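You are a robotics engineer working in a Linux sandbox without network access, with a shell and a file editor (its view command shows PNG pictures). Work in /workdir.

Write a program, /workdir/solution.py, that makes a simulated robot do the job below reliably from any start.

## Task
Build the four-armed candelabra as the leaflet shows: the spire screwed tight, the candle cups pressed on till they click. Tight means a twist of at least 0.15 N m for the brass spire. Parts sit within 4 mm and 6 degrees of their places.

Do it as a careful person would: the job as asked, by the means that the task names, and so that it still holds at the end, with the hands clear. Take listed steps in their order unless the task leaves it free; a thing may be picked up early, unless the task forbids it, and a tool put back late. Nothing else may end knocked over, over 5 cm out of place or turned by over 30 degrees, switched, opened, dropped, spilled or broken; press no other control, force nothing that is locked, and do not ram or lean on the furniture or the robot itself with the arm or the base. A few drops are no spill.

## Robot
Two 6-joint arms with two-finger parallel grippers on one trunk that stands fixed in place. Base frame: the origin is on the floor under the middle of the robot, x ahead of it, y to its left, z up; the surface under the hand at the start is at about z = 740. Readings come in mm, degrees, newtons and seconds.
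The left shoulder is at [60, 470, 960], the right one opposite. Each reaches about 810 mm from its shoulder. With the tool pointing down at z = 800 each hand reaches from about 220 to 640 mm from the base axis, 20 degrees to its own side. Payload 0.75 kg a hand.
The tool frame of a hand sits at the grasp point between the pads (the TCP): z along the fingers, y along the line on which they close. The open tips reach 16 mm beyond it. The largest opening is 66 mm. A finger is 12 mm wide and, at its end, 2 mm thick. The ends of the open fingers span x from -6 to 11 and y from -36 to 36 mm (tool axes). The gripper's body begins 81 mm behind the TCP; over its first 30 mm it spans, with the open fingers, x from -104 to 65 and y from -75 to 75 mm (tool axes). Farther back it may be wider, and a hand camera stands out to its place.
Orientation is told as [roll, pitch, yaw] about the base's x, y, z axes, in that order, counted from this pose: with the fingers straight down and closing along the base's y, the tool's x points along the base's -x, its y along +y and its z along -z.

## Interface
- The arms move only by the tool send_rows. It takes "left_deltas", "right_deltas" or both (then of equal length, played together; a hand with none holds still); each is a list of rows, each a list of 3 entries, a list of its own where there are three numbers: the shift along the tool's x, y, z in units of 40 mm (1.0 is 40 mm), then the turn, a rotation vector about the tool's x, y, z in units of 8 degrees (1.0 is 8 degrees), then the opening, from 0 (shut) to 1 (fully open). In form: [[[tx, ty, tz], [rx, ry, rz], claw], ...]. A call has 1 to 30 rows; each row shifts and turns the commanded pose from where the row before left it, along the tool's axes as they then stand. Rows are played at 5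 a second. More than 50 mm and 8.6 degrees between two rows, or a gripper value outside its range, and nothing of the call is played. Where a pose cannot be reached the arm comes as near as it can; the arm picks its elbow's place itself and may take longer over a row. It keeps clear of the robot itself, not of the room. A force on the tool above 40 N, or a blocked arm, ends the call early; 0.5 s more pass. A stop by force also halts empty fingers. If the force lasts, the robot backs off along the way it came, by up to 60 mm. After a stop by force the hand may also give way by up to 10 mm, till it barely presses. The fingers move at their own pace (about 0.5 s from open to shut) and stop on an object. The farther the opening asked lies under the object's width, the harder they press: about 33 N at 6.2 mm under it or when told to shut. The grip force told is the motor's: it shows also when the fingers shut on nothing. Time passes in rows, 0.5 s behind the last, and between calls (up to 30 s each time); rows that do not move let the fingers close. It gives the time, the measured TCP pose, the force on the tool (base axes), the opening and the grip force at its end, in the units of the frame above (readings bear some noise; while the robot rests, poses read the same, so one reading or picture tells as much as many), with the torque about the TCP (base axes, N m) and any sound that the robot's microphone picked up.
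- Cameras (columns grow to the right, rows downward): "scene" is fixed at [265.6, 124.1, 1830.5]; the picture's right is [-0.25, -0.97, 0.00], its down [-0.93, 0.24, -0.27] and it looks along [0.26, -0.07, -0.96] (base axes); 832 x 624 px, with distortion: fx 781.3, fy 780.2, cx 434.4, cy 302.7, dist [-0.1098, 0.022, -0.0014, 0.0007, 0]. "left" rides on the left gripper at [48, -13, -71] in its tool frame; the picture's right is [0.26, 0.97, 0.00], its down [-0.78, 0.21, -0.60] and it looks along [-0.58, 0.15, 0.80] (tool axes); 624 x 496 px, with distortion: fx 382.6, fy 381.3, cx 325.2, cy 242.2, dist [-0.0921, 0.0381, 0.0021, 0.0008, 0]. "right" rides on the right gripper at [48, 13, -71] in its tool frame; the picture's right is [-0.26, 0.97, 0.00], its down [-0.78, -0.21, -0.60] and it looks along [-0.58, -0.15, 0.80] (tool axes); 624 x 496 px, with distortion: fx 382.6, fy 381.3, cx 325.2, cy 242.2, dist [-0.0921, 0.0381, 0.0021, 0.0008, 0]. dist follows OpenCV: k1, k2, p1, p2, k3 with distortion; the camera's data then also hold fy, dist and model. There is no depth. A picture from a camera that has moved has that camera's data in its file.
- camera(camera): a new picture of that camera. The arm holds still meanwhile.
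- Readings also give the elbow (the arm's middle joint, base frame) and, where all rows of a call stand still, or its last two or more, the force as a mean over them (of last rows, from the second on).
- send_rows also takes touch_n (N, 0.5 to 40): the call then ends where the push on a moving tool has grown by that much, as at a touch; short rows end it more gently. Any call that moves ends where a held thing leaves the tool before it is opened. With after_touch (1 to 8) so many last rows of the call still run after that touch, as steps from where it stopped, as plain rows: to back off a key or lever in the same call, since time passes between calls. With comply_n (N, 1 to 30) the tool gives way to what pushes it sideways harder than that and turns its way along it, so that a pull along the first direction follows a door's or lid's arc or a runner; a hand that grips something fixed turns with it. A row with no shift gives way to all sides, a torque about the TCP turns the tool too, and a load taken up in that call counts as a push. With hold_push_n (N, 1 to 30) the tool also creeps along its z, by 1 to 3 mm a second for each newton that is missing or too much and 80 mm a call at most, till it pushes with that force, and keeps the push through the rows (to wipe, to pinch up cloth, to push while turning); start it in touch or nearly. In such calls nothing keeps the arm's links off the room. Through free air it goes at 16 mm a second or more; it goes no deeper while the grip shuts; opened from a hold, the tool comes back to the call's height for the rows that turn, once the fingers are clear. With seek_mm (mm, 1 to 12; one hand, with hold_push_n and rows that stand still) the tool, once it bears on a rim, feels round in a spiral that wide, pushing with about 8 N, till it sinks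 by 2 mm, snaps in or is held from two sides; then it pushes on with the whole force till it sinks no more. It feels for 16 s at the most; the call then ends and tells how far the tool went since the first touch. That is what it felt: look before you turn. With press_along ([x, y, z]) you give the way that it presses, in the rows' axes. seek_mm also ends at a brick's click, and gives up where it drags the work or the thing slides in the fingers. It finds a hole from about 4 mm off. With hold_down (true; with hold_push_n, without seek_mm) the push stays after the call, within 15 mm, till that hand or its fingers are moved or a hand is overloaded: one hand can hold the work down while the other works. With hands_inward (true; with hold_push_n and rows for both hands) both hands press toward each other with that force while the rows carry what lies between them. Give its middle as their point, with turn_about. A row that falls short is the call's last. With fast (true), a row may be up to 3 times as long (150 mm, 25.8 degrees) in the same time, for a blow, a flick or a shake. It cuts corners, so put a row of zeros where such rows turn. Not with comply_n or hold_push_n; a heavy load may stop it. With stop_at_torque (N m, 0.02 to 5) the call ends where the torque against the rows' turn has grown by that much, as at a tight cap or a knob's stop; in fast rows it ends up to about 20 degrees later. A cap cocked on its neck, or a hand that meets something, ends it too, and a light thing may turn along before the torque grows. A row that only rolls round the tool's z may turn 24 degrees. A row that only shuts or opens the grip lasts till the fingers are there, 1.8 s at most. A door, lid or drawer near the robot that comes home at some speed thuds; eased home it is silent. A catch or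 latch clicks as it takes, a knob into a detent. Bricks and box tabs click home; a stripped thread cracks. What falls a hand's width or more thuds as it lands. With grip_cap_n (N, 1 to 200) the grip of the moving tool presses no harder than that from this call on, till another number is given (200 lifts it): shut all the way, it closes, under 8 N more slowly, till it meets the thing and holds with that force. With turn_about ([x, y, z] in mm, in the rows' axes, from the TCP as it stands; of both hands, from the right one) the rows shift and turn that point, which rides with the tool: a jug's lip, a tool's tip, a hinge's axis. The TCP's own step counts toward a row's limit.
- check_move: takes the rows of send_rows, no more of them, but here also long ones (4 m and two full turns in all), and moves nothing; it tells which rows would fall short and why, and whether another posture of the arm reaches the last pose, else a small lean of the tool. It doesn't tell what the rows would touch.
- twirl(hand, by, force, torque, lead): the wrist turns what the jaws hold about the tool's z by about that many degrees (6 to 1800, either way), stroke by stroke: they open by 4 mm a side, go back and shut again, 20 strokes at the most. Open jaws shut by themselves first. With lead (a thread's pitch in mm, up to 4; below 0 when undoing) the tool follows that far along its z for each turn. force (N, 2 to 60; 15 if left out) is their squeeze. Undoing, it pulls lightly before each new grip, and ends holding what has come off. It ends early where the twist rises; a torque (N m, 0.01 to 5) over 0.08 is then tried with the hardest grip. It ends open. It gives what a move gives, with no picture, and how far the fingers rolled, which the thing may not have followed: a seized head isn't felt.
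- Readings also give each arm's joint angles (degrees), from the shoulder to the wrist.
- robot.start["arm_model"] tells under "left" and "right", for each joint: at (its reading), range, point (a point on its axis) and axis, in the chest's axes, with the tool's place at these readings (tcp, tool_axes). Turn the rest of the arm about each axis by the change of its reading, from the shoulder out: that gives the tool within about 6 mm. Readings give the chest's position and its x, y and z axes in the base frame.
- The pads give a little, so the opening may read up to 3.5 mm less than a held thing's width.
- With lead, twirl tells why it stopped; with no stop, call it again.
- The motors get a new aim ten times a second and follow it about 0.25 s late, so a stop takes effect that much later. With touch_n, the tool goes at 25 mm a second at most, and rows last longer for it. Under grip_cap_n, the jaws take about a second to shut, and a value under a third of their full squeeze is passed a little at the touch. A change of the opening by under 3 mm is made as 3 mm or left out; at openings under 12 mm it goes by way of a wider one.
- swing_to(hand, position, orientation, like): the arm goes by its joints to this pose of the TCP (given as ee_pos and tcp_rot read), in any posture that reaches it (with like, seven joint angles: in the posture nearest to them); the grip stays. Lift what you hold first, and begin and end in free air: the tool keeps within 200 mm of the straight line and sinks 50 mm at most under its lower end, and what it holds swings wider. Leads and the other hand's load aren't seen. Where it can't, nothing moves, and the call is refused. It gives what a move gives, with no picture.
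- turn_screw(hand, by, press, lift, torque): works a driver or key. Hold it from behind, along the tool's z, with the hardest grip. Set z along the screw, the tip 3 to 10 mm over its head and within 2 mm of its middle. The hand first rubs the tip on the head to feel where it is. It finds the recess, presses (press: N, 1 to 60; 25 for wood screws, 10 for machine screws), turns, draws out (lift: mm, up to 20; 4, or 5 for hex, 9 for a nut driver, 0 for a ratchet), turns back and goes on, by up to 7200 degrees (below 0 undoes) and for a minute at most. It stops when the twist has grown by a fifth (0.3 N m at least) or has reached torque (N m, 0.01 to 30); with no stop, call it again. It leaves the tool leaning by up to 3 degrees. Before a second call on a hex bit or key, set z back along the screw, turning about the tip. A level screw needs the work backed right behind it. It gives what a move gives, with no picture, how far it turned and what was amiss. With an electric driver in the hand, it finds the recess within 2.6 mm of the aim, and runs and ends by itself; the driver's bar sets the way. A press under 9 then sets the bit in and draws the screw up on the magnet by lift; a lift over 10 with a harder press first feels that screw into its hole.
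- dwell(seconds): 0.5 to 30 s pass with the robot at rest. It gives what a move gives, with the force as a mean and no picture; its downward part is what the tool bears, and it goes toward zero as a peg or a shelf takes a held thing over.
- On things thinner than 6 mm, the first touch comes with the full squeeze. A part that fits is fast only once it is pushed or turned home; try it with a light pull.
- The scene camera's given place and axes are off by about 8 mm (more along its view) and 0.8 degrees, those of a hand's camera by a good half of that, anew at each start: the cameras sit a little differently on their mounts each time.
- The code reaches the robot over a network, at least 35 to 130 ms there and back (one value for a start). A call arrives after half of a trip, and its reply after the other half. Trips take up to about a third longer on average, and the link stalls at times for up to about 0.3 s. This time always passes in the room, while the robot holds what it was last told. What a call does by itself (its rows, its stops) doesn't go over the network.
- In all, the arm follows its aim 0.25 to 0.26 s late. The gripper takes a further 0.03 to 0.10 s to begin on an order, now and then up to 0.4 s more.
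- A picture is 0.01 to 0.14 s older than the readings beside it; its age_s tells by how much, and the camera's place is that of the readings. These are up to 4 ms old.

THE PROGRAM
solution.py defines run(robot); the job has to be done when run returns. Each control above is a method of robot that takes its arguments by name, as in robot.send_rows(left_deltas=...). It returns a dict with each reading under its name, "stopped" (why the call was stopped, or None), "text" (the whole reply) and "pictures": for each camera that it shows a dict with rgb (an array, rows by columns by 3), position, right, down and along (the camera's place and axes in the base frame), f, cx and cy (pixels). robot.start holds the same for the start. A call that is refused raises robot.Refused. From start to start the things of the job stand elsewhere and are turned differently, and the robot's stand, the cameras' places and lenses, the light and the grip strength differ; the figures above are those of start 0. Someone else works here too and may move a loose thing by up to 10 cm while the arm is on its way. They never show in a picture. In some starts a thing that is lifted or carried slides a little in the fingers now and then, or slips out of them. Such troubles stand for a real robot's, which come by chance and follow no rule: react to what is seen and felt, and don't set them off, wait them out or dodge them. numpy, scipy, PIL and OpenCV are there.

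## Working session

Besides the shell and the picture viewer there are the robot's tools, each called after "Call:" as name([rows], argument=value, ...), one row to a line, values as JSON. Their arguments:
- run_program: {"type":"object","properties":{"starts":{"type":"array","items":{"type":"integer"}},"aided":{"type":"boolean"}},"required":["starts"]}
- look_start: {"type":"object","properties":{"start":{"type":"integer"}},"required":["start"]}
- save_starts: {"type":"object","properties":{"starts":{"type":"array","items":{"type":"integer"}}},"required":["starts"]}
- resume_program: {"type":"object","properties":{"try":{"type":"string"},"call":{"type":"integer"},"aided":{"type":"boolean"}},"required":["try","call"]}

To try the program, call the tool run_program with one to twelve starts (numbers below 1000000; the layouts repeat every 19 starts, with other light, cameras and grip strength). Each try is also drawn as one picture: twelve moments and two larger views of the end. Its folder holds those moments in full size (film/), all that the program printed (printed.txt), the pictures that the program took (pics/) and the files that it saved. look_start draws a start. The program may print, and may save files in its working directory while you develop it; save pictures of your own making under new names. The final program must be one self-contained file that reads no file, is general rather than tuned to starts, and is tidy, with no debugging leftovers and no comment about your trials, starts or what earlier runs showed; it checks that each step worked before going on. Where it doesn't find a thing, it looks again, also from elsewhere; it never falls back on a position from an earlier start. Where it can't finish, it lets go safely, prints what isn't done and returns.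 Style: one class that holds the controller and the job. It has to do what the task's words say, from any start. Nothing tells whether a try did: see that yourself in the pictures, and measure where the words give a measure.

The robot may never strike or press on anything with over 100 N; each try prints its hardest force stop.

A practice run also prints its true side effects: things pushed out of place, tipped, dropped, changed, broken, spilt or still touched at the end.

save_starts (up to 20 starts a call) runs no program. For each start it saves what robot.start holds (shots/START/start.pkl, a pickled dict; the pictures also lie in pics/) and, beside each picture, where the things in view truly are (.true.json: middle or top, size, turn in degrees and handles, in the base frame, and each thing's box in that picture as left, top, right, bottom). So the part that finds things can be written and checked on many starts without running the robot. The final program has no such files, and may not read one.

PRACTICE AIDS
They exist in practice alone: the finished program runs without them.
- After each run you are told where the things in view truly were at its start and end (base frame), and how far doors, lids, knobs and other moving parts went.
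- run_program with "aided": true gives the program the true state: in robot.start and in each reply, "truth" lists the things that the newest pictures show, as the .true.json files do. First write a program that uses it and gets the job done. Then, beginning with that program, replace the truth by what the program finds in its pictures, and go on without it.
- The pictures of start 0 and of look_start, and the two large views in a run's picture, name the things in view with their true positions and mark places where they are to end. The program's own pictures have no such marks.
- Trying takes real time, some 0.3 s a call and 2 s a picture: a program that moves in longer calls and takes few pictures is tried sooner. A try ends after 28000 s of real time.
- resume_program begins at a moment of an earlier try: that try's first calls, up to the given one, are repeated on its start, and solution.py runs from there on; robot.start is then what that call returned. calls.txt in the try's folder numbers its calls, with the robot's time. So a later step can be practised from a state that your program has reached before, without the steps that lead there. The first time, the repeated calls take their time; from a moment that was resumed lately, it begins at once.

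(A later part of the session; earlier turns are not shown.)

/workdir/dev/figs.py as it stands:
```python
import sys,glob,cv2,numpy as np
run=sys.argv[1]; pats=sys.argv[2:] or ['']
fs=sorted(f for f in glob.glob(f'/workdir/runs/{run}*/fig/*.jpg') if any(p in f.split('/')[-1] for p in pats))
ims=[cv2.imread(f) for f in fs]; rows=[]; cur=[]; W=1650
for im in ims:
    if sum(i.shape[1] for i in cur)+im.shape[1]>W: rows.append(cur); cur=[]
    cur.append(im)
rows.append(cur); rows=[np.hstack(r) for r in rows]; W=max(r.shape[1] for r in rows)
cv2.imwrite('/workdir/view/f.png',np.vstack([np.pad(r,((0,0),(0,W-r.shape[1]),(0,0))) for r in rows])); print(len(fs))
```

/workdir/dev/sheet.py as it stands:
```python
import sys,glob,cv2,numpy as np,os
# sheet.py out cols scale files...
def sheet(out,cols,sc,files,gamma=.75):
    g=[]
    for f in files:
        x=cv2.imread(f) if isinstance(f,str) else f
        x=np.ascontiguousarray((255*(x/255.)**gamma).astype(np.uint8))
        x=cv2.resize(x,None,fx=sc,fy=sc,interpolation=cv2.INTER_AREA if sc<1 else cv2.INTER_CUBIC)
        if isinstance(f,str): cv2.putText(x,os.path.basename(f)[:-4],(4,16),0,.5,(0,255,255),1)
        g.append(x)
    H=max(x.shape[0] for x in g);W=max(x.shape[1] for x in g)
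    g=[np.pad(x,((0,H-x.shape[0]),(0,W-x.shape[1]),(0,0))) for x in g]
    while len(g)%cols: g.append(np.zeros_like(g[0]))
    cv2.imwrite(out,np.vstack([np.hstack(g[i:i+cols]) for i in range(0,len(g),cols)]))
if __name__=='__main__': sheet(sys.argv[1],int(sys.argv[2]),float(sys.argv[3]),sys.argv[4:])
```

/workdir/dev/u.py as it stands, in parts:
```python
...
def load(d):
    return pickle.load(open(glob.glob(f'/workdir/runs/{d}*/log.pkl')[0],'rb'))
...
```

View /workdir/view/f.png

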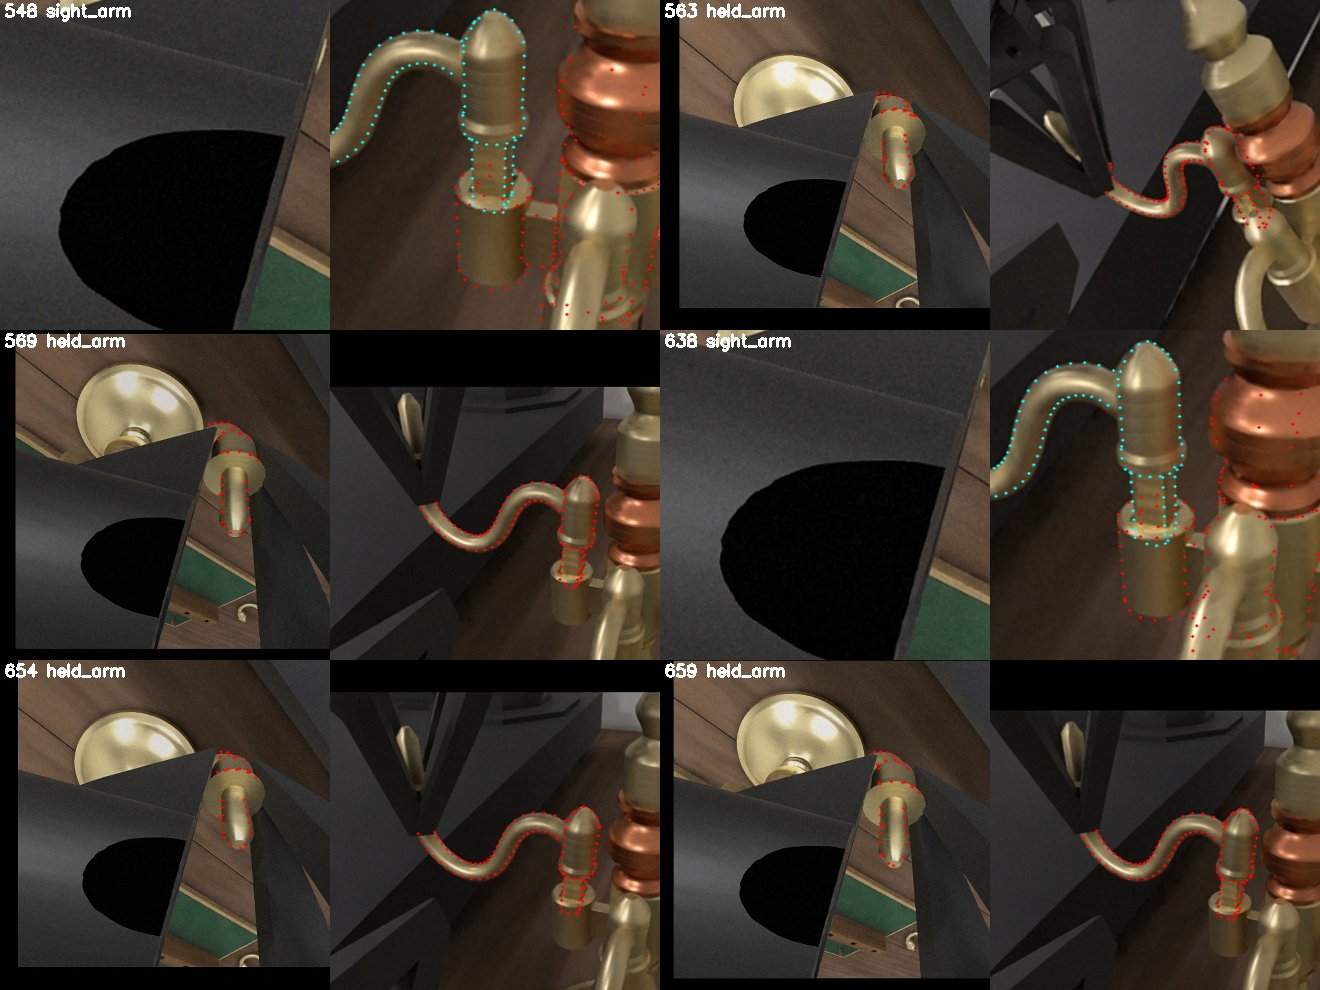

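```bash
cd /workdir && awk -F'[][]' '$2>=560 && $2<=900' runs/033_start22/log.txt | grep -vE "work sup .*[0-9]  \[|refit" | cut -c1-200
```

```text
[563]   SEATED arm 1.0 sup 0.35/357 fill 0.99 [-0.   1.1 -1. ][-0.1 -1.4  0.6]
[563] take arm [387. 185. 755.] left tilt 23 40 w 16.8 score -2.3 rest t=1848
[572]   gripped 16.1
[574]   held arm gap 16.1 moved 0.9 sup 0.31/153 max 0.33  [ 0.8 -0.1 -0.2][-0.5 -0.1 -0.2]
[574]   set down [507. 257. 786.] 40
[577]   held arm gap 16.1 moved 1.1 sup 0.27/154 max 0.31  [ 0.5  0.2 -0.7][-0.8  0.5 -0.4]
[577]   sight seat 0.21/59 [-0.4  0.  -0. ][ 0.  -0.1  0. ] held 0.29/236 [ 0.3 -0.1 -0.5][-0.4 -0.1 -0.3] at [ 1.6 -1.3  9.4]
[580]   held arm gap 16.1 moved 0.3 sup 0.28/157 max 0.30  [ 0.1 -0.1 -0.2][-0.2 -0.1 -0.1]
[580]   sight seat 0.19/68 [-0.4 -0.1 -0.1][ 0.1 -0.1  0. ] held 0.30/233 [ 0.2 -0.1 -0.4][-0.2 -0.3 -0.1] at [ 0.1 -1.3  4.6]
[583]   held arm gap 15.8 moved 2.8 sup 0.27/151 max 0.31  [-0.1 -0.2 -0.4][ 0.5 -1.2 -1.4]
[583]   sight seat 0.21/106 [-0.2 -0.   0. ][ 0.  -0.3  0. ] held 0.30/221 [ 0.1 -0.1 -0.3][-0.2  0.7 -0.9] at [-1.4 -2.8 -2.8]
[583]   WITHDRAW 27.0
[586]   held arm gap 15.8 moved 1.4 sup 0.32/152 max 0.32  [-0.1 -0.   0.2][-0.2 -0.8  1.1]
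[586]   sight seat 0.22/82 [-0.2 -0.2 -0.1][ 0.  -0.2  0. ] held 0.31/226 [-0.1  0.   0.1][0.1 0.  0.1] at [-0.9 -1.5  3.4]
[592]   held arm gap 15.8 moved 3.1 sup 0.33/147 max 0.33  [-0.4 -0.  -0. ][ 2.   0.3 -0.4]
[592]   sight seat 0.25/109 [-0.2 -0.2 -0. ][ 0.1 -0.2  0. ] held 0.33/224 [-0.1  0.1  0.2][ 0.2 -0.1  0.1] at [-1.8  2.  -0.3]
[592]   WITHDRAW 27.0
[595]   held arm gap 15.8 moved 0.2 sup 0.32/146 max 0.33  [-0.   0.   0.1][ 0.1  0.  -0. ]
[595]   sight seat 0.26/97 [-0.2 -0.6 -0. ][ 0.3 -0.2 -0. ] held 0.33/220 [-0.1  0.1  0.2][0.1 0.  0.1] at [-2.6  4.2  6.1]
[598]   held arm gap 15.8 moved 0.2 sup 0.31/148 max 0.33  [ 0.1 -0.1  0. ][-0.  -0.  -0.2]
[598]   sight seat 0.23/85 [-0.2 -0.2 -0.1][ 0.  -0.3 -0. ] held 0.33/219 [-0.1  0.1  0.1][0.1 0.1 0.1] at [ 0.3 -0.5  4.3]
[602]   held arm gap 15.6 moved 1.4 sup 0.34/142 max 0.34  [-0.1 -0.  -0. ][ 0.8  0.1 -0.4]
[602]   sight seat 0.21/109 [-0.2 -0.2 -0.1][ 0.  -0.2 -0. ] held 0.34/217 [-0. -0. -0.][ 0. -0.  0.] at [ 0.2  0.2 -0.4]
[602]   WITHDRAW 27.0
[603]   NOT ENTERED
[603]   WITHDRAW 34.0
[606]   held arm gap 15.6 moved 0.2 sup 0.32/143 max 0.33  [-0. -0. -0.][ 0.  -0.1 -0.1]
[606]   sight seat 0.21/70 [-0.4 -0.2 -0.1][ 0.1 -0.2  0.1] held 0.31/215 [ 0. -0. -0.][-0.  0. -0.] at [ 0.3  1.4 12.1]
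[611]   held arm gap 15.6 moved 0.3 sup 0.31/144 max 0.31  [ 0.1 -0.1 -0.2][-0.3 -0.  -0. ]
[611]   sight seat 0.23/90 [-0.3 -0.6 -0.1][ 0.3 -0.2 -0.1] held 0.31/216 [ 0.  0. -0.][-0.   0.1  0. ] at [-0.5  0.4  5.7]
[615]   held arm gap 15.6 moved 1.2 sup 0.33/142 max 0.35  [-0.1 -0.  -0.1][ 0.6  0.1 -0.4]
[615]   sight seat 0.22/107 [-0.2  0.1 -0. ][-0.1 -0.3  0.1] held 0.34/210 [-0.1  0.   0.1][0.1 0.  0.1] at [-0.8 -0.7 -0.5]
[615]   WITHDRAW 27.0
[618]   held arm gap 15.6 moved 0.7 sup 0.33/144 max 0.34  [-0.1  0.1 -0.1][-0.5  0.   0.2]
[618]   sight seat 0.25/94 [-0.2 -0.2 -0.1][ 0.  -0.2  0. ] held 0.34/214 [-0.  0.  0.][ 0.  0. -0.] at [-1.2  0.6  4.2]
[623]   held arm gap 15.6 moved 0.5 sup 0.35/140 max 0.35  [-0.  -0.  -0.1][ 0.1 -0.1 -0.3]
[623]   sight seat 0.21/114 [-0.2 -0.  -0.1][-0.  -0.2  0. ] held 0.34/212 [ 0. -0. -0.][-0.  0. -0.] at [-0.4 -0.6 -0.5]
[623]   WITHDRAW 27.0
[626]   held arm gap 15.6 moved 0.4 sup 0.34/142 max 0.34  [-0.  -0.  -0.1][-0.4  0.   0.1]
[626]   sight seat 0.23/101 [-0.2  0.   0. ][ 0.  -0.2 -0. ] held 0.33/212 [ 0.  0. -0.][-0. -0. -0.] at [0.4 0.3 3.3]
[631]   held arm gap 15.6 moved 0.7 sup 0.35/142 max 0.35  [-0.1 -0.  -0. ][ 0.3  0.1 -0.3]
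[631]   sight seat 0.21/115 [-0.2 -0.1 -0.1][-0.  -0.2  0. ] held 0.35/208 [-0.  0.  0.][0. 0. 0.] at [-0.3 -1.  -0.5]
[631]   WITHDRAW 27.0
[632]   NOT ENTERED
[632]   WITHDRAW 34.0
[633] TROUBLE the arm does not go on | advance deliver set_down set_down put_on
[633]   set down [506. 304. 788.] 40
[638]   held arm gap 15.4 moved 1.6 sup 0.37/307 max 0.37  [-0.2  0.2  0.4][-0.8  0.4  0.5]
[638]   sight seat 0.37/230 [-0.3  0.1 -0.1][ 0.1 -0.2 -0. ] held 0.37/471 [ 0.   0.  -0.1][ 0.  -0.1  0. ] at [-2.3 -4.6  9.6]
[641]   held arm gap 15.4 moved 0.4 sup 0.39/316 max 0.39  [-0.2  0.1  0.2][0.1 0.2 0.2]
[641]   sight seat 0.35/249 [-0.4 -0.1 -0.1][ 0.  -0.3  0.1] held 0.38/472 [ 0.1 -0.  -0.1][-0.1 -0.1 -0.1] at [-0.  -0.4  4.5]
[644]   held arm gap 15.4 moved 0.4 sup 0.36/299 max 0.36  [-0.2  0.1  0.3][0.2 0.1 0.2]
[644]   sight seat 0.27/282 [-0.4  0.3  0.1][ 0.1 -0.5  0.1] held 0.36/454 [ 0.   0.  -0.1][-0.  -0.2  0. ] at [-0.3  0.2 -5.5]
[644]   ENTERED
[646]   slide 22.0 [-0.3  0.2 16.5] [-0.2  0.3  8.3] [0.5 0.2 0.4]
[648]   held arm gap 15.4 moved 0.2 sup 0.35/266 max 0.35  [-0.1  0.   0.1][0.  0.2 0.1]
[648]   HOME [0.4 0.2 0.3]
[648]   let go gap 15.4
[651] take arm [508. 307. 787.] left tilt 1 0 w 16.8 score 0.6 seat t=2119
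[663]   gripped 15.6
[665]   held arm gap 15.4 moved 1.1 sup 0.34/59 max 0.34  [-0.3 -0.2 -0.1][0.5 0.4 0.3]
[670]   held arm gap 15.4 moved 1.1 sup 0.38/194 max 0.38  [-0.3 -0.1  0.5][ 0.3  0.4 -0.1]
[670]   sight seat 0.26/322 [ 0.2 -0.2  0. ][-0.   0.2  0. ] held 0.37/292 [-0.1 -0.   0. ][ 0.   0.1 -0.1] at [0.2 0.4 9.5]
[674]   held arm gap 15.4 moved 0.5 sup 0.39/194 max 0.39  [-0.1  0.   0.2][-0.1  0.  -0.4]
[674]   sight seat 0.26/307 [ 0.1 -0.2  0. ][-0.1  0.1  0. ] held 0.39/292 [-0. -0. -0.][-0.  0.  0.] at [-0.5  0.1  4.3]
[677]   held arm gap 15.4 moved 0.6 sup 0.38/190 max 0.38  [-0.   0.1 -0. ][-0.  -0.   0.4]
[677]   sight seat 0.26/280 [ 0.2 -0.3  0.1][-0.1  0.1 -0. ] held 0.38/280 [-0.  -0.   0.1][-0. -0. -0.] at [-0.  -0.4 -5.4]
[677]   ENTERED
[679]   slide 22.0 [-0.  -0.4 16.6] [ 0.4 -0.3  8. ] [-0.  -0.  -0.6]
[681]   held arm gap 15.4 moved 0.3 sup 0.38/173 max 0.38  [-0.  -0.   0.1][0.1 0.  0.1]
[681]   HOME [ 0.   0.4 -0.9]
[681]   let go gap 15.4
[686]   SEATED arm 0.3 sup 0.39/399 fill 0.99 [ 0.3 -0.1 -0.3][-1.7 -0.9 -0. ]
[686] take pan [ 535. -207.  761.] right tilt 20 19 w 46.3 score 0.7 seat t=2265
[695]   gripped 44.0
[697]   held pan gap 44.0 moved 3.7 sup 0.46/156 max 0.49  [ 0.1 -0.5 -2.3][ 3.3  0.  -1.4]
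[701]   held pan gap 44.0 moved 0.9 sup 0.43/268 max 0.43  [ 0.3 -0.2 -0.5][ 0.8  0.5 -0.4]
[701]   sight seat 0.28/350 [ 0.2 -0.1 -0.4][-0.2  0.2 -0. ] held 0.41/268 [ 0.1  0.  -0.3][ 0.1  0.1 -0. ] at [ 2.2  1.8 12. ]
[705]   held pan gap 44.0 moved 0.3 sup 0.41/271 max 0.41  [-0.1 -0.   0.2][-0.  -0.1 -0. ]
[705]   sight seat 0.29/315 [ 0.4 -0.4 -0.4][-0.2  0.2 -0. ] held 0.40/270 [ 0.1  0.  -0.2][-0.   0.1  0. ] at [0.2 0.3 4.8]
[708]   held pan gap 44.0 moved 0.3 sup 0.41/272 max 0.42  [-0.1 -0.   0.2][-0.1 -0.2 -0. ]
[708]   sight seat 0.28/233 [ 0.1 -0.2 -0.7][-0.1  0.  -0. ] held 0.42/272 [ 0.1  0.  -0.2][0.  0.1 0. ] at [-0.1  0.5 -5.1]
[708]   ENTERED
[711]   slide 20.8 [-0.1  0.5 15.7] [0.5 0.1 9.3] [-0.2 -0.5  5.7] [-0.4 -1.7  0.3]
[713]   held pan gap 44.0 moved 0.2 sup 0.38/244 max 0.38  [-0.1 -0.   0.2][-0.  -0.1 -0. ]
[713]   HOME [-0.6 -1.5  0.4]
[713]   let go gap 44.0
[718]   SEATED pan 1.0 sup 0.47/325 fill 0.99 [ 0.7 -0.5 -1. ][ 0.2  0.8 -0. ]
[718] take pan [ 537. -297.  761.] right tilt 20 19 w 46.3 score 0.8 seat t=2390
[728]   gripped 43.6
[730]   held pan gap 43.6 moved 4.1 sup 0.41/157 max 0.43  [-2.   0.3 -2.3][-2.5 -0.9  0.9]
[734]   held pan gap 43.6 moved 1.2 sup 0.45/265 max 0.45  [ 0.5  0.2 -0.9][-0.1  0.7 -0. ]
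[734]   sight seat 0.39/382 [-0.1  0.1  0.3][-0.1 -0.1  0. ] held 0.42/262 [ 0.4  0.2 -0.7][-0.   0.6  0. ] at [ 0.9  0.2 15.3]
[738]   held pan gap 43.6 moved 0.3 sup 0.44/265 max 0.44  [-0.2 -0.1  0.2][ 0.1 -0.2 -0.1]
[738]   sight seat 0.39/310 [0.1 0.1 0.2][-0.1 -0.2  0. ] held 0.42/263 [ 0.2  0.1 -0.3][-0.   0.2  0. ] at [-0.6  0.   5.2]
[741]   held pan gap 43.6 moved 0.6 sup 0.45/263 max 0.46  [-0.3 -0.1  0.4][-0.1 -0.4  0. ]
[741]   sight seat 0.35/181 [-0.8 -0.1 -0.4][-0.3  0.1  0. ] held 0.46/265 [-0. -0.  0.][ 0. -0. -0.] at [ 0.3  0.5 -7. ]
[741]   ENTERED
[743]   slide 20.8 [ 0.3  0.5 13.8] [0.2 0.3 1.9] [ 0.8 -0.8 -0.1]
[745]   held pan gap 43.3 moved 0.4 sup 0.46/257 max 0.46  [-0.  -0.1 -0.3][ 0.2  0.3 -0.1]
[745]   HOME [ 0.5 -0.4 -0. ]
[745]   let go gap 43.3
[750]   SEATED pan 0.0 sup 0.53/351 fill 0.96 [ 0.7  0.2 -0. ][-0.4 -0.9  0. ]
[750] take pan [ 450. -210.  761.] right tilt 10 9 w 46.3 score 0.9 seat t=2521
[759]   gripped 43.6
[761]   held pan gap 43.6 moved 2.5 sup 0.52/148 max 0.52  [-0.7  0.1 -1.9][-1.2  0.1 -0.2]
[766]   held pan gap 43.6 moved 1.1 sup 0.46/229 max 0.46  [ 0.2  0.1 -0.8][-0.2  0.9 -0.1]
[766]   sight seat 0.64/199 [-0.5  0.3  0.1][-0.1  0.1 -0. ] held 0.46/226 [ 0.1  0.  -0.1][ 0.1  0.2 -0. ] at [ 4.2 -1.  11.5]
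[771]   held pan gap 43.6 moved 0.3 sup 0.47/224 max 0.47  [-0.1 -0.   0.1][-0.2 -0.3 -0. ]
[771]   sight seat 0.59/208 [-0.4  0.3  0.1][-0.1  0.1 -0. ] held 0.46/224 [-0. -0.  0.][-0.1 -0.  -0. ] at [-0.   0.5  5.2]
[774]   held pan gap 43.6 moved 0.1 sup 0.44/217 max 0.44  [ 0.   0.  -0.1][ 0.   0.2 -0. ]
[774]   sight seat 0.53/184 [ 0.  -0.4 -0.2][ 0.  -0.1 -0. ] held 0.45/215 [ 0.   0.  -0.1][-0.   0.1 -0. ] at [ 0.7  0.4 -6.3]
[774]   ENTERED
[776]   slide 20.8 [ 0.7  0.4 14.5] [ 1.5 -0.4  4.3] [-0.4 -1.2 -1.5]
[778]   held pan gap 43.1 moved 0.6 sup 0.46/201 max 0.46  [-0.  -0.  -0.6][ 0.1 -0.   0. ]
[778]   HOME [-0.3 -0.7 -1.2]
[778]   let go gap 43.1
[783]   SEATED pan 0.7 sup 0.52/314 fill 0.98 [-1.   0.6 -0.7][ 0.   0.9 -0. ]
[783] take pan [ 452. -300.  761.] right tilt 10 11 w 46.3 score 0.9 seat t=2665
[792]   gripped 43.6
[794]   held pan gap 43.6 moved 3.4 sup 0.52/156 max 0.52  [-0.4 -0.  -1.5][0.3 5.1 0. ]
[798]   held pan gap 43.6 moved 1.2 sup 0.45/221 max 0.45  [ 0.2  0.1 -0.8][0.4 1.  0. ]
[798]   sight seat 0.44/187 [ 1.5 -0.8  0.6][0.1 0.1 0. ] held 0.44/292 [ 0.1  0.1 -0.2][-0.4  0.6 -0. ] at [-3.7  2.   9.5]
[801]   held pan gap 43.6 moved 0.1 sup 0.42/224 max 0.43  [-0.  0. -0.][ 0.1 -0.2  0. ]
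[801]   sight seat 0.41/195 [ 0.7 -0.5  0.3][0.  0.1 0. ] held 0.42/298 [ 0.  0. -0.][-0.   0.1 -0. ] at [ 0.5 -0.4  3.9]
[804]   held pan gap 43.6 moved 0.6 sup 0.41/230 max 0.41  [-0.2 -0.1  0.3][ 0.4 -0.7  0. ]
[804]   sight seat 0.41/171 [ 0.5 -0.7  0.2][0.1 0.  0. ] held 0.38/305 [-0.1 -0.   0.1][ 0.1 -0.4  0. ] at [-0.3  0.  -5.9]
[804]   ENTERED
[806]   slide 20.8 [-0.3  0.  14.9] [-0.2  0.4  6.1] [-0.2  0.5 -0.2]
[808]   held pan gap 43.3 moved 0.5 sup 0.40/207 max 0.41  [ 0.1  0.  -0.2][0.2 0.7 0. ]
[808]   HOME [-0.5  0.2 -0.3]
[808]   let go gap 43.3
[813]   SEATED pan 0.0 sup 0.48/307 fill 0.98 [ 0.3 -0.   0.1][-1.2  1.   0. ]
[813] take cup [ 645. -314.  762.] right tilt 51 28 w 29.3 score -0.1 seat t=2802
[823]   gripped 27.7
[825]   held cup gap 27.7 moved 0.6 sup 0.37/176 max 0.37  [ 0.1  0.1 -0.5][-0.1  0.4  0.1]
[830]   held cup gap 27.5 moved 1.3 sup 0.36/322 max 0.42  [ 0.2  0.2 -1. ][-0.6 -0.3 -0.2]
[830]   sight seat 0.35/221 [-0.   0.   0.2][ 0.3 -0.3  0. ] held 0.35/321 [-0.  0. -0.][ 0.2 -0.   0.1] at [ 0.7 -2.  14.6]
[835]   held cup gap 27.5 moved 0.5 sup 0.33/326 max 0.37  [-0.1 -0.1  0.4][-0.2  0.4 -0.2]
[835]   sight seat 0.33/237 [-0.2  0.  -0.3][ 0.3 -0.2  0. ] held 0.32/326 [-0.1 -0.1  0.1][ 0.  0. -0.] at [1.4 0.3 5.8]
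[839]   held cup gap 27.5 moved 1.0 sup 0.30/331 max 0.31  [ 0.2  0.1 -0.2][-0.4  1.3 -0.2]
[839]   sight seat 0.34/219 [ 0.  -0.  -0.2][ 0.3 -0.2  0. ] held 0.30/331 [ 0.  0. -0.][-0.2  0.  -0.1] at [ 0.9  0.1 -2.8]
[839]   WITHDRAW 15.8
[842]   held cup gap 27.5 moved 0.3 sup 0.32/322 max 0.36  [ 0.   0.  -0.1][ 0.3 -0.3  0.2]
[842]   sight seat 0.33/231 [-0.  -0.1 -0.2][ 0.3 -0.2  0. ] held 0.32/322 [-0.  -0.   0.1][ 0.2 -0.   0.1] at [ 0.7 -0.7  3.9]
[848]   held cup gap 27.5 moved 1.2 sup 0.31/330 max 0.35  [ 0.3  0.  -0.3][-0.1  1.6 -0. ]
[848]   sight seat 0.33/215 [-0.2 -0.3 -0.2][ 0.3 -0.1  0. ] held 0.31/330 [ 0.   0.  -0.1][-0.1  0.1 -0. ] at [ 1.2 -0.1 -2.1]
[848]   WITHDRAW 15.8
[851]   held cup gap 27.5 moved 0.2 sup 0.32/323 max 0.35  [ 0. -0.  0.][ 0.3 -0.2  0.1]
[851]   sight seat 0.32/236 [-0.5 -0.5 -0.2][ 0.4 -0.2  0. ] held 0.32/321 [-0. -0.  0.][0.1 0.  0. ] at [0.2 0.1 5.5]
[856]   held cup gap 27.5 moved 0.5 sup 0.29/332 max 0.35  [ 0.  -0.   0.1][-0.2  0.7 -0.1]
[856]   sight seat 0.35/213 [-0.2 -0.2 -0.2][ 0.5 -0.1  0. ] held 0.29/332 [ 0.  0. -0.][-0.1  0.1 -0. ] at [ 0.3 -1.  -1.8]
[856]   WITHDRAW 15.8
[857]   NOT ENTERED
[857]   WITHDRAW 22.8
[861]   held cup gap 27.5 moved 0.5 sup 0.36/320 max 0.37  [ 0.   0.  -0.2][ 0.6 -0.5  0.3]
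[861]   sight seat 0.34/240 [-0.8  0.1 -0.3][ 0.8 -0.1 -0. ] held 0.36/322 [ 0.1  0.  -0.1][0.3 0.1 0.2] at [-0.8 -1.4 10.7]
[866]   held cup gap 27.5 moved 0.7 sup 0.40/318 max 0.41  [ 0.   0.1 -0.2][-0.1 -0.9  0.1]
[866]   sight seat 0.34/225 [-1.2 -0.2 -0.4][ 0.8 -0.1 -0. ] held 0.40/319 [ 0.1  0.  -0.1][-0. -0.  0.] at [ 1.7 -1.7 10.2]
[871]   held cup gap 27.3 moved 0.6 sup 0.37/319 max 0.38  [-0.1 -0.1  0.3][-0.   0.9 -0.1]
[871]   sight seat 0.35/238 [-0.9  0.2 -0.6][ 0.8 -0.  -0. ] held 0.37/319 [ 0. -0. -0.][0.1 0.1 0. ] at [0.5 0.  5.3]
[874]   held cup gap 27.3 moved 0.2 sup 0.37/322 max 0.37  [ 0.1 -0.  -0. ][ 0.   0.2 -0. ]
[874]   sight seat 0.34/231 [-0.9  0.1 -0.5][ 0.7 -0.1 -0. ] held 0.36/323 [ 0.1  0.  -0. ][0.1 0.3 0.1] at [ 1.  -0.1 -2.6]
[874]   WITHDRAW 15.8
[877]   held cup gap 27.3 moved 0.2 sup 0.37/324 max 0.37  [-0.1  0.   0.1][-0.2 -0.2 -0.1]
[877]   sight seat 0.35/234 [-0.8  0.  -0.5][ 0.8 -0.1 -0. ] held 0.37/325 [ 0.1  0.  -0. ][-0.   0.2  0. ] at [ 0.6  0.2 -1.4]
[880]   held cup gap 27.3 moved 0.2 sup 0.37/321 max 0.38  [-0.1 -0.   0.1][-0.1 -0.  -0.1]
[880]   sight seat 0.34/241 [-0.7  0.2 -0.4][ 0.7 -0.  -0. ] held 0.37/320 [ 0.1  0.  -0. ][0.1 0.2 0. ] at [ 0.6 -0.2  4.1]
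[883]   held cup gap 27.3 moved 0.4 sup 0.37/326 max 0.38  [ 0.2  0.  -0.2][-0.2  0.4 -0.1]
[883]   sight seat 0.36/228 [-0.3 -0.1 -0.5][ 0.6 -0.  -0. ] held 0.37/327 [ 0.1  0.  -0.1][-0.1  0.1 -0. ] at [ 0.8  0.2 -3.6]
[883]   ENTERED
[884]   slide 10.8 [0.8 0.2 7.2] [1.3 0.3 7.2]
[885]    push 7 [-1.1  0.4 -0.7] [-1.48, -1.62, 9.16] 27.1
[886]    push 10 [ 0.9 -2.9 -7.2] [-0.47, -1.51, 11.76] 25.5
[887]    push 13 [ 1.1 -2.8 -7.8] [-4.14, -7.28, 13.78] 25.5
[888]    push 16 [ 1.1 -3.1 -8.2] [5.71, 9.59, 20.89] 25.5
[889]    push 19 [ 1.  -3.4 -9.2] [0.86, 1.37, 21.17] 25.5
[890]   NOT HOME [-4.7 -2.  -3.4]
[890]   WITHDRAW 22.8
[891] TROUBLE the cup does not go on | advance deliver install put_on
[891]   set down [ 335. -300.  739.] 25
[894]   held cup gap 25.5 moved 2.2 sup 0.18/171 max 0.24  [-0.5 -0.1 -2.1][0.2 0.2 0. ]
[896]   let go gap 21.8
[899] take cup [624. -65. 762.] right tilt 53 52 w 24.6 score -2.5 rest t=3238
```

```bash
cd /workdir && python3 dev/figs.py 033_start22 0602_ 0623_ 0830_ 0839_ 0856_ 0874_ 0883_ 0894_
```

```text
8
```

View /workdir/view/f.png

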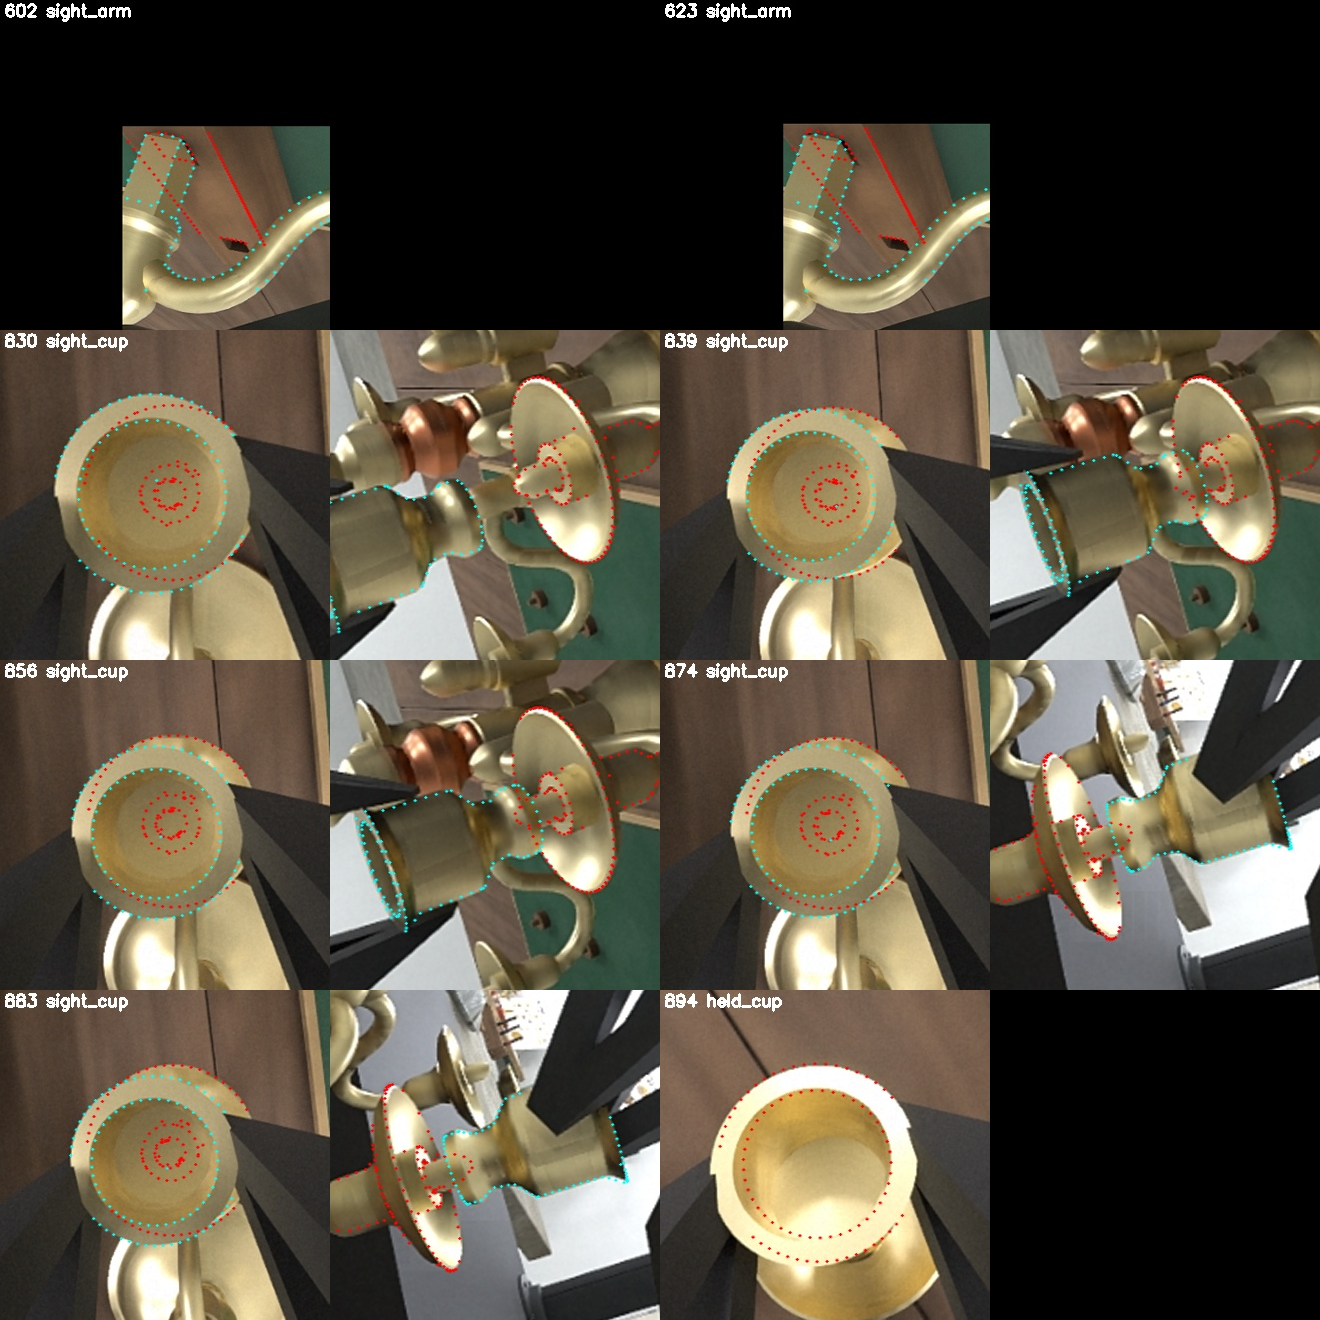

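```bash
cd /workdir && ls runs/033_start22/pics | awk -F_ '$1>=882 && $1<=900' | tr '\n' ' '; cat dev/calls.py; python3 dev/calls.py 033_start22 r 880 897; sed -n '884,892p' runs/033_start22/calls.txt | cut -c1-200
```

```text
885_right.json 885_right.png 886_left.json 886_left.png 890_right.json 890_right.png 891_left.json 891_left.png 894_right.json 894_right.png 895_left.json 895_left.png 897_right.json 897_right.png 898_left.json 898_left.png from u import *
L=load(sys.argv[1]); h={'l':'left','r':'right'}[sys.argv[2]]; a0,a1=int(sys.argv[3]),int(sys.argv[4])
for n,c,a,r,arms in L['calls']:
    if a0<=n<=a1:
        q,cmd=arms[h]
        print(n,c[:5],a or '',f"t{r['time_s']}",forward(h,q)[:3,3],'cmd+',forward(h,cmd)[:3,3]-forward(h,q)[:3,3],np.degrees(q-cmd),'F',np.array(r.get(h+'_mean force') or r[h+'_wrist_force']),'T',r[h+'_ft_torque'],r[h+'_finger_gap'],r['stopped'] or '')
881 send_  t1436.6 [321.5  99.  940.1] cmd+ [-3.2  2.4  8.3] [-0.4  0.6  0.3 -0.  -0.1  0.1] F [2.9 4.5 5.2] T [-0.18, 0.05, -0.08] 27.3 
884 send_  t1439.1 [321.5  99.3 939.9] cmd+ [-2.   4.2 10.6] [-0.4  0.2  1.4  0.1 -0.4 -0.5] F [ -7.7 -15.9  -0.6] T [0.11, -0.03, 0.07] 27.3 
885 send_  t1440.7 [320.4  98.6 936.1] cmd+ [ 0.5 -4.3 -9.3] [ 0.2 -0.8  0.1  0.3 -1.  -0.3] F [-1.5 -1.6  9.2] T [0.35, -0.01, -0.05] 27.1 
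886 send_  t1442.7 [322.4  95.3 929.5] cmd+ [ -1.7  -3.4 -11.1] [-0.1 -0.6 -0.6  0.5 -0.4 -0.3] F [-0.5 -1.5 11.8] T [0.04, 0.12, 0.01] 25.5 
887 send_  t1444.3 [322.6  95.4 928.9] cmd+ [ -2.2  -6.1 -18.8] [-0.1 -1.1 -1.   0.6 -0.6 -0.3] F [-4.1 -7.3 13.8] T [0.35, -0.03, 0.03] 25.5 
888 send_  t1445.9 [322.6  95.1 928.5] cmd+ [ -2.6  -8.4 -26.7] [-0.  -1.9 -0.8  0.8 -1.3 -0.2] F [ 5.7  9.6 20.9] T [0.09, 0.12, 0.06] 25.5 
889 send_  t1447.5 [322.5  94.8 927.5] cmd+ [ -3.  -10.8 -33.9] [ 0.  -2.4 -1.1  0.9 -1.5 -0.1] F [ 0.9  1.4 21.2] T [0.43, 0.08, 0.05] 25.5 
890 send_  t1448.6 [322.8  93.8 929.7] cmd+ [ 0.3  4.2 19.4] [-0.1  1.4  0.6 -0.3  0.4 -0.2] F [ -5.1 -11.4  -1.8] T [-0.09, 0.03, 0.06] 25.5 
891 send_  t1450.6 [322.7  93.1 951.4] cmd+ [-2.3  5.9 20. ] [-0.4  0.9  1.7 -0.1 -0.1 -0.5] F [ -9.4 -18.5  -6.1] T [0.1, -0.06, 0.07] 25.3 
892 send_  t1457.9 [ 342.1 -293.4  805.1] cmd+ [-0.3  2.2  1.4] [-0.2  0.3  0.  -0.2  0.1 -0.2] F [ 1.4 -0.8  6.6] T [-0.02, 0.12, 0.03] 25.5 
893 send_  t1458.7 [ 342.  -293.5  805. ] cmd+ [-0.3  2.3  1.5] [-0.2  0.3  0.  -0.2  0.1 -0.2] F [ 1.6 -0.3  6.1] T [-0.05, 0.08, 0.03] 25.5 
895 send_  t1460.9 [ 339.4 -292.6  780.2] cmd+ [-0.4  3.2  1.8] [-0.3  0.4 -0.1 -0.2  0.3  0.2] F [ 0.6 -0.7  3.3] T [-0.08, -0.08, -0.14] 25.3 
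896 send_  t1463.2 [ 338.8 -292.1  768.5] cmd+ [0.  3.1 2.6] [-0.4  0.5 -0.  -0.   0.1  0.1] F [ 0.1 -1.5  4. ] T [0.04, 0.04, -0.03] 21.8 
897 send_  t1464.0 [ 338.9 -292.1  768.5] cmd+ [3.4 4.4 6.7] [-0.1  1.1  0.3 -0.1 -0.   0.1] F [ 1.9  1.8 -1. ] T [-0.07, 0.02, 0.04] 21.8 
884 1439.1 s send_rows
885 1440.7 s send_rows
886 1442.7 s send_rows
887 1444.3 s send_rows
888 1445.9 s send_rows
889 1447.5 s send_rows
890 1448.6 s send_rows
891 1450.6 s send_rows
892 1457.9 s send_rows
```

```bash
cd /workdir && grep -h -B7 -A1 "SOUND snap" runs/033_start28/log.txt runs/033_start29/log.txt runs/033_start35/log.txt runs/033_start31/log.txt | grep -E "slide|push|SOUND|--" | cut -c1-150; grep -h "take cup" runs/033_start*/log.txt -A6 | grep -E "take cup|gripped" | paste - - | cut -c1-150 | head -50
```

```text
[730]   slide 10.8 [-0.5 -0.1  7.1] [ 0.  -0.9  6.3]
[731]    push 7 [-0.3  0.3 -1.4] [2.05, 3.69, 11.01] 27.3
[732]    SOUND snap
[732]    push 10 [-1.5 -0.4 -9.7] [-0.87, 0.17, 10.84] 26.2
--
[797]   slide 10.8 [-0.9  1.   7.8] [ 1.6 -0.2  8.1] [ 1.3 -0.4  6.9]
[798]    push 7 [ 0.5 -0.2  0.4] [0.47, 0.5, 10.67] 25.0
[799]    SOUND snap
[799]    push 10 [ 0.1 -0.7 -4.4] [-0.9, -0.47, 12.01] 25.0
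--
[829]   slide 10.8 [-0.2  0.2  7.2] [1.1 0.3 6.4]
[830]    push 7 [-0.9  0.1 -4. ] [-0.11, 1.63, 8.91] 25.0
[831]    push 10 [-1.5 -0.7 -6. ] [-1.86, 0.97, 10.44] 25.0
[832]    SOUND snap
[832]    push 13 [-1.6 -1.3 -9.9] [-1.16, 3.6, 12.09] 25.0
--
[863]   slide 10.8 [-0.2  0.6  7.4] [ 0.2 -0.5  7.1]
[864]    push 7 [ 0.1 -0.  -0.1] [-1.87, -2.33, 12.12] 24.8
[865]    SOUND snap
[865]    push 10 [ 0.3 -0.2 -4.3] [-0.12, -1.09, 11.79] 24.8
--
[926]   slide 10.8 [-0.   0.1  7.1] [ 0.6 -0.8  7.6] [ 0.3 -0.6  8. ] [ 0.8 -1.4  7.4]
[927]    push 7 [ 0.6  1.1 -1.2] [-7.61, -6.53, 9.84] 25.3
[928]    push 10 [ 0.5  1.2 -2.5] [0.79, 2.48, 12.27] 25.3
[929]    SOUND snap
[929]    push 13 [ 0.1  1.5 -6.6] [-5.07, -2.63, 14.34] 25.3
--
[964]   slide 10.8 [-0.3 -0.3  7.7] [ 0.8 -0.6  6.4]
[965]    push 7 [ 0.7 -0.2 -0.7] [-2.29, -1.94, 9.99] 27.4
[966]    SOUND snap
[966]    push 10 [ 1.1 -2.1 -9.1] [0.94, 0.01, 11.16] 26.5
--
[1019]   slide 10.8 [-0.8  0.3  7.6] [0.5 1.5 6.4]
[1020]    push 7 [ 0.8  2.6 -2.9] [0.89, -0.75, 8.4] 26.2
[1021]    push 10 [ 1.   3.  -6.1] [0.47, -1.26, 11.08] 25.1
[1022]    SOUND snap
[1022]    push 13 [  1.4   4.1 -10.7] [-1.19, 0.52, 10.2] 25.1
--
[1092]   slide 10.8 [-0.8  0.2  6.6] [ 2.7 -0.9  4.6]
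[1093]    push 7 [-2.5  0.6 -3.1] [0.91, 1.17, 10.01] 26.9
[1094]    push 10 [-2.4  0.6 -4.6] [1.05, 1.77, 13.85] 26.7
[1095]    SOUND snap
[1095]    push 13 [-2.4  0.1 -8.6] [1.39, 2.69, 13.36] 26.5
--
[1015]   slide 10.8 [ 0.1 -0.   7.3] [ 0.5 -1.1  7.1]
[1016]    push 7 [ 0.4 -0.4 -5.3] [-4.03, -9.24, 7.96] 25.9
[1017]    push 10 [-0.1 -0.4 -6.4] [-0.58, -0.24, 12.73] 25.9
[1018]    SOUND snap
[1018]    push 13 [ -0.7  -0.9 -10.3] [3.65, 9.6, 17.18] 25.9
--
[1050]   slide 10.8 [ 0.3 -0.8  6.1] [ 0.8 -2.5  5.5]
[1051]    push 7 [-0.1 -0.4 -0.3] [-3.18, -4.38, 9.82] 25.4
[1052]    SOUND snap
[1052]    push 10 [-0.1 -1.3 -4.4] [2.38, 1.63, 13.38] 25.4
--
[1106]   slide 10.8 [0.3 0.  7.1] [ 1.4 -0.2  6.5]
[1107]    push 7 [-0.8 -0.2 -0.1] [-0.97, -0.8, 9.58] 25.9
[1108]    SOUND snap
[1108]    push 10 [-0.1 -1.4 -4.8] [-1.69, -1.66, 11.05] 25.9
--
[1138]   slide 10.8 [-0.   0.1  7.3] [ 0.9 -1.3  6.6]
[1139]    push 7 [ 1.4  0.3 -0.9] [1.79, -0.28, 11.67] 27.5
[1140]    push 10 [ 0.8 -0.6 -5. ] [1.22, 0.28, 11.02] 26.7
[1141]    push 13 [ 0.6 -1.2 -8.3] [-0.55, -1.28, 12.16] 26.2
[1142]    SOUND snap
[1142]    push 16 [ -0.2  -1.2 -12.1] [3.96, 3.41, 13.81] 25.9
--
[994]   slide 10.8 [-1.3  0.7  7.1] [-1.3  3.2  5.8]
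[995]    push 7 [ 3.3  1.1 -1.5] [-1.93, 3.21, 10.97] 27.0
[996]    push 10 [ 3.1  1.7 -4. ] [2.55, 0.55, 12.57] 25.1
[997]    push 13 [ 3.   1.8 -5.1] [2.25, 1.03, 13.94] 24.8
[998]    SOUND snap
[998]    push 16 [ 2.2  1.8 -8.5] [2.8, 0.49, 15.56] 24.8
--
[1068]   slide 10.8 [-0.8  0.3  7.7] [ 0.9 -1.1  7.5]
[1069]    push 7 [ 1.   0.8 -0.9] [3.83, 1.93, 10.72] 24.8
[1070]    SOUND snap
[1070]    push 10 [ 1.   0.6 -5. ] [-1.74, -1.45, 14.44] 24.8
--
[1099]   slide 10.8 [-0.2 -0.   7.3] [ 1.8 -0.7  7. ]
[1100]    push 7 [ 0.3  0.5 -3.7] [-0.29, 1.48, 9.21] 25.1
[1101]    push 10 [ 0.2  0.1 -5.2] [-0.29, 0.74, 12.58] 25.1
[1102]    SOUND snap
[1102]    push 13 [-0.  -0.3 -9. ] [0.98, 3.83, 14.06] 25.1
--
[1162]   slide 10.8 [-0.5 -0.1  7.2] [ 0.1 -1.1  6. ]
[1163]    push 7 [ 1.4 -0.2 -1. ] [1.72, -0.77, 11.53] 25.1
[1164]    push 10 [ 1.  -0.3 -2.2] [0.38, -0.43, 12.81] 25.1
[1165]    SOUND snap
[1165]    push 13 [ 0.7 -0.1 -5.3] [1.67, -0.28, 14.85] 25.1
[813] take cup [ 645. -314.  762.] right tilt 51 28 w 29.3 score -0.1 seat t=2802	[823]   gripped 27.7
[899] take cup [624. -65. 762.] right tilt 53 52 w 24.6 score -2.5 rest t=3238	[910]   gripped 24.9
[919] take cup [475. -15. 759.] left tilt 48 31 w 29.3 score 0.4 seat t=3281	[932]   gripped 26.6
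[973] take cup [334. 280. 739.] left tilt 30 31 w 28.9 score 1.4 seat t=3370	[982]   gripped 27.3
[1034] take cup [336. 279. 739.] left tilt 1 2 w 28.7 score 1.9 seat t=3451	[1045]   gripped 27.1
[705] take cup [608. -75. 757.] right tilt 38 39 w 29.4 score 0.5 seat t=2474	[714]   gripped 28.1
[738] take cup [ 636. -179.  757.] right tilt 19 61 w 24.6 score 0.5 seat t=2672	[748]   gripped 25.0
[805] take cup [ 625. -378.  745.] right tilt 10 69 w 29.4 score 0.2 seat t=3149	[814]   gripped 27.9
[838] take cup [ 520. -410.  745.] right tilt 19 62 w 24.6 score 0.6 seat t=3331	[848]   gripped 25.0
[876] take cup [544. -82. 760.] right tilt 16 12 w 28.3 score -1.3 rest t=2979	[886]   gripped 24.8
[895] take cup [ 544. -451.  760.] right tilt 18 59 w 29.7 score -0.2 seat t=3094	[903]   gripped 26.5
[935] take cup [ 378. -229.  747.] right tilt 32 30 w 29.3 score 0.7 seat t=3236	[945]   gripped 27.6
[972] take cup [600.  28. 760.] left tilt 33 32 w 17.1 score -4.3 rest t=3323	[983]   gripped 17.2
[993] take cup [345. 295. 746.] left tilt 38 39 w 29.4 score 0.7 seat t=3365	[1003]   gripped 27.6
[1028] take cup [ 336. -282.  746.] right tilt 38 41 w 29.4 score 0.6 seat t=3441	[1042]   gripped 28.1
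[968] take cup [572.  20. 760.] left tilt 28 51 w 29.1 score 0.5 seat t=3280	[979]   gripped 27.3
[1004] take cup [ 627. -314.  758.] right tilt 8 71 w 29.1 score 0.7 seat t=3360	[1013]   gripped 24.8
[1034] take cup [ 722. -347.  746.] right tilt 32 101 w 27.6 score -0.7 seat t=3409	[1043]   gripped 24.8
[1076] take cup [ 532. -227.  759.] right tilt 8 71 w 29.1 score 1.1 seat t=3499	[1086]   gripped 28.1
[1108] take cup [ 523. -117.  759.] right tilt 9 82 w 29.1 score 0.5 seat t=3573	[1118]   gripped 25.1
[1139] take cup [ 550. -157.  759.] right tilt 18 62 w 24.6 score 1.2 seat t=3626	[1147]   gripped 25.1
[835] take cup [ 642. -146.  766.] right tilt 40 38 w 29.4 score 0.2 seat t=3045	[844]   gripped 29.2
[986] take cup [ 616. -280.  757.] right tilt 31 28 w 28.9 score 0.7 seat t=3529	[996]   gripped 27.0
[1024] take cup [ 334. -301.  741.] right tilt 20 20 w 27.7 score 1.5 seat t=3602	[1033]   gripped 25.4
[1058] take cup [ 437. -392.  764.] right tilt 48 29 w 29.3 score 0.7 seat t=3675	[1068]   gripped 28.1
[1114] take cup [ 398. -290.  752.] right tilt 42 41 w 29.4 score 0.2 seat t=3918	[1124]   gripped 28.1
```

```bash
cd /workdir/dev && cat u.py | head -20; python3 - <<'E'
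from u import *
L=load('033_start22')
for n,c,a,r,arms in L['calls']:
    if 884<=n<=891: print(n,r.get('heard'),[l for l in r['text'].split('\n') if not l.startswith(('left','right','chest','time'))])
print([(n,r['heard']) for n,c,a,r,arms in L['calls'] if r.get('heard')])
E
ls ../runs/033_start22/film | tr '\n' ' '; tail -5 ../runs/033_start22/printed.txt
```

```text
import os; os.environ["OPENBLAS_NUM_THREADS"]="1"
import sys,pickle,time,json,glob; sys.path.insert(0,'/workdir/dev')
from core import *
from sheet import sheet
np.set_printoptions(precision=1, suppress=True, linewidth=200)
def load(d):
    return pickle.load(open(glob.glob(f'/workdir/runs/{d}*/log.pkl')[0],'rb'))
def bgr(v): return np.ascontiguousarray(v.rgb[...,::-1])
def builder(L):
    b=CandelabraBuilder.__new__(CandelabraBuilder); b.arms=L['arms']; b.scene_errors=L['scene']; b.casts={c:colour_cast([v for v in L['views'][:19] if v.camera==c]) for c in ('scene',)+HANDS}; return b
def oldviews(run,b):
    out={}
    for f in sorted(glob.glob(f'/workdir/runs/{run}/pics/*.png')):
        j=json.load(open(f[:-4]+'.json')); cam=f[:-4].split('_')[-1]
        if cam=='scene': continue
        told=told_camera_pose(j); T=told@invert(b.arms[cam].mount)
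        qs=[inverse(cam,T,s) for s in (1,-1)]
        v=SimpleNamespace(camera=cam,rgb=cv2.imread(f)[...,::-1].copy(),lens=np.array([[j['f'],0,j['cx']],[0,j['fy'],j['cy']],[0,0,1.]]),dist=np.array(j['dist'],float),told=told,motors={cam:qs[0],OTHER[cam]:PARK},gaps={h:66 for h in HANDS},maps=None,qs=qs)
        out[int(os.path.basename(f)[:3])]=b.locate(v)
    return out
884 None []
885 None []
886 None []
887 None []
888 None []
889 None []
890 None []
891 None []
[]
00_0s.png 01_56s.png 02_120s.png 03_195s.png 04_284s.png 05_439s.png 06_604s.png 07_879s.png 08_1028s.png 09_1263s.png 10_1480s.png 11_1761s.png 
```

```bash
cd /workdir && python3 - <<'E'
import cv2,numpy as np
ims=[cv2.imread(f'runs/033_start22/pics/{n}.png') for n in ('885_right','886_left','890_right','891_left','894_right','895_left')]
cv2.imwrite('view/f.png',np.vstack([np.hstack(ims[:3]),np.hstack(ims[3:])]))
E
ls runs/033_start22/pics | tail -70 | grep png | tr '\n' ' '
```

```text
895_left.png 897_right.png 898_left.png 903_right.png 904_left.png 906_right.png 907_left.png 912_right.png 913_left.png 917_right.png 918_left.png 922_right.png 923_left.png 927_right.png 928_left.png 930_right.png 931_left.png 933_right.png 934_left.png 936_right.png 937_left.png 939_right.png 940_left.png 951_right.png 962_right.png 964_right.png 970_right.png 972_right.png 981_left.png 984_left.png 986_left.png 992_left.png 996_left.png 997_right.png 999_left.png 
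```

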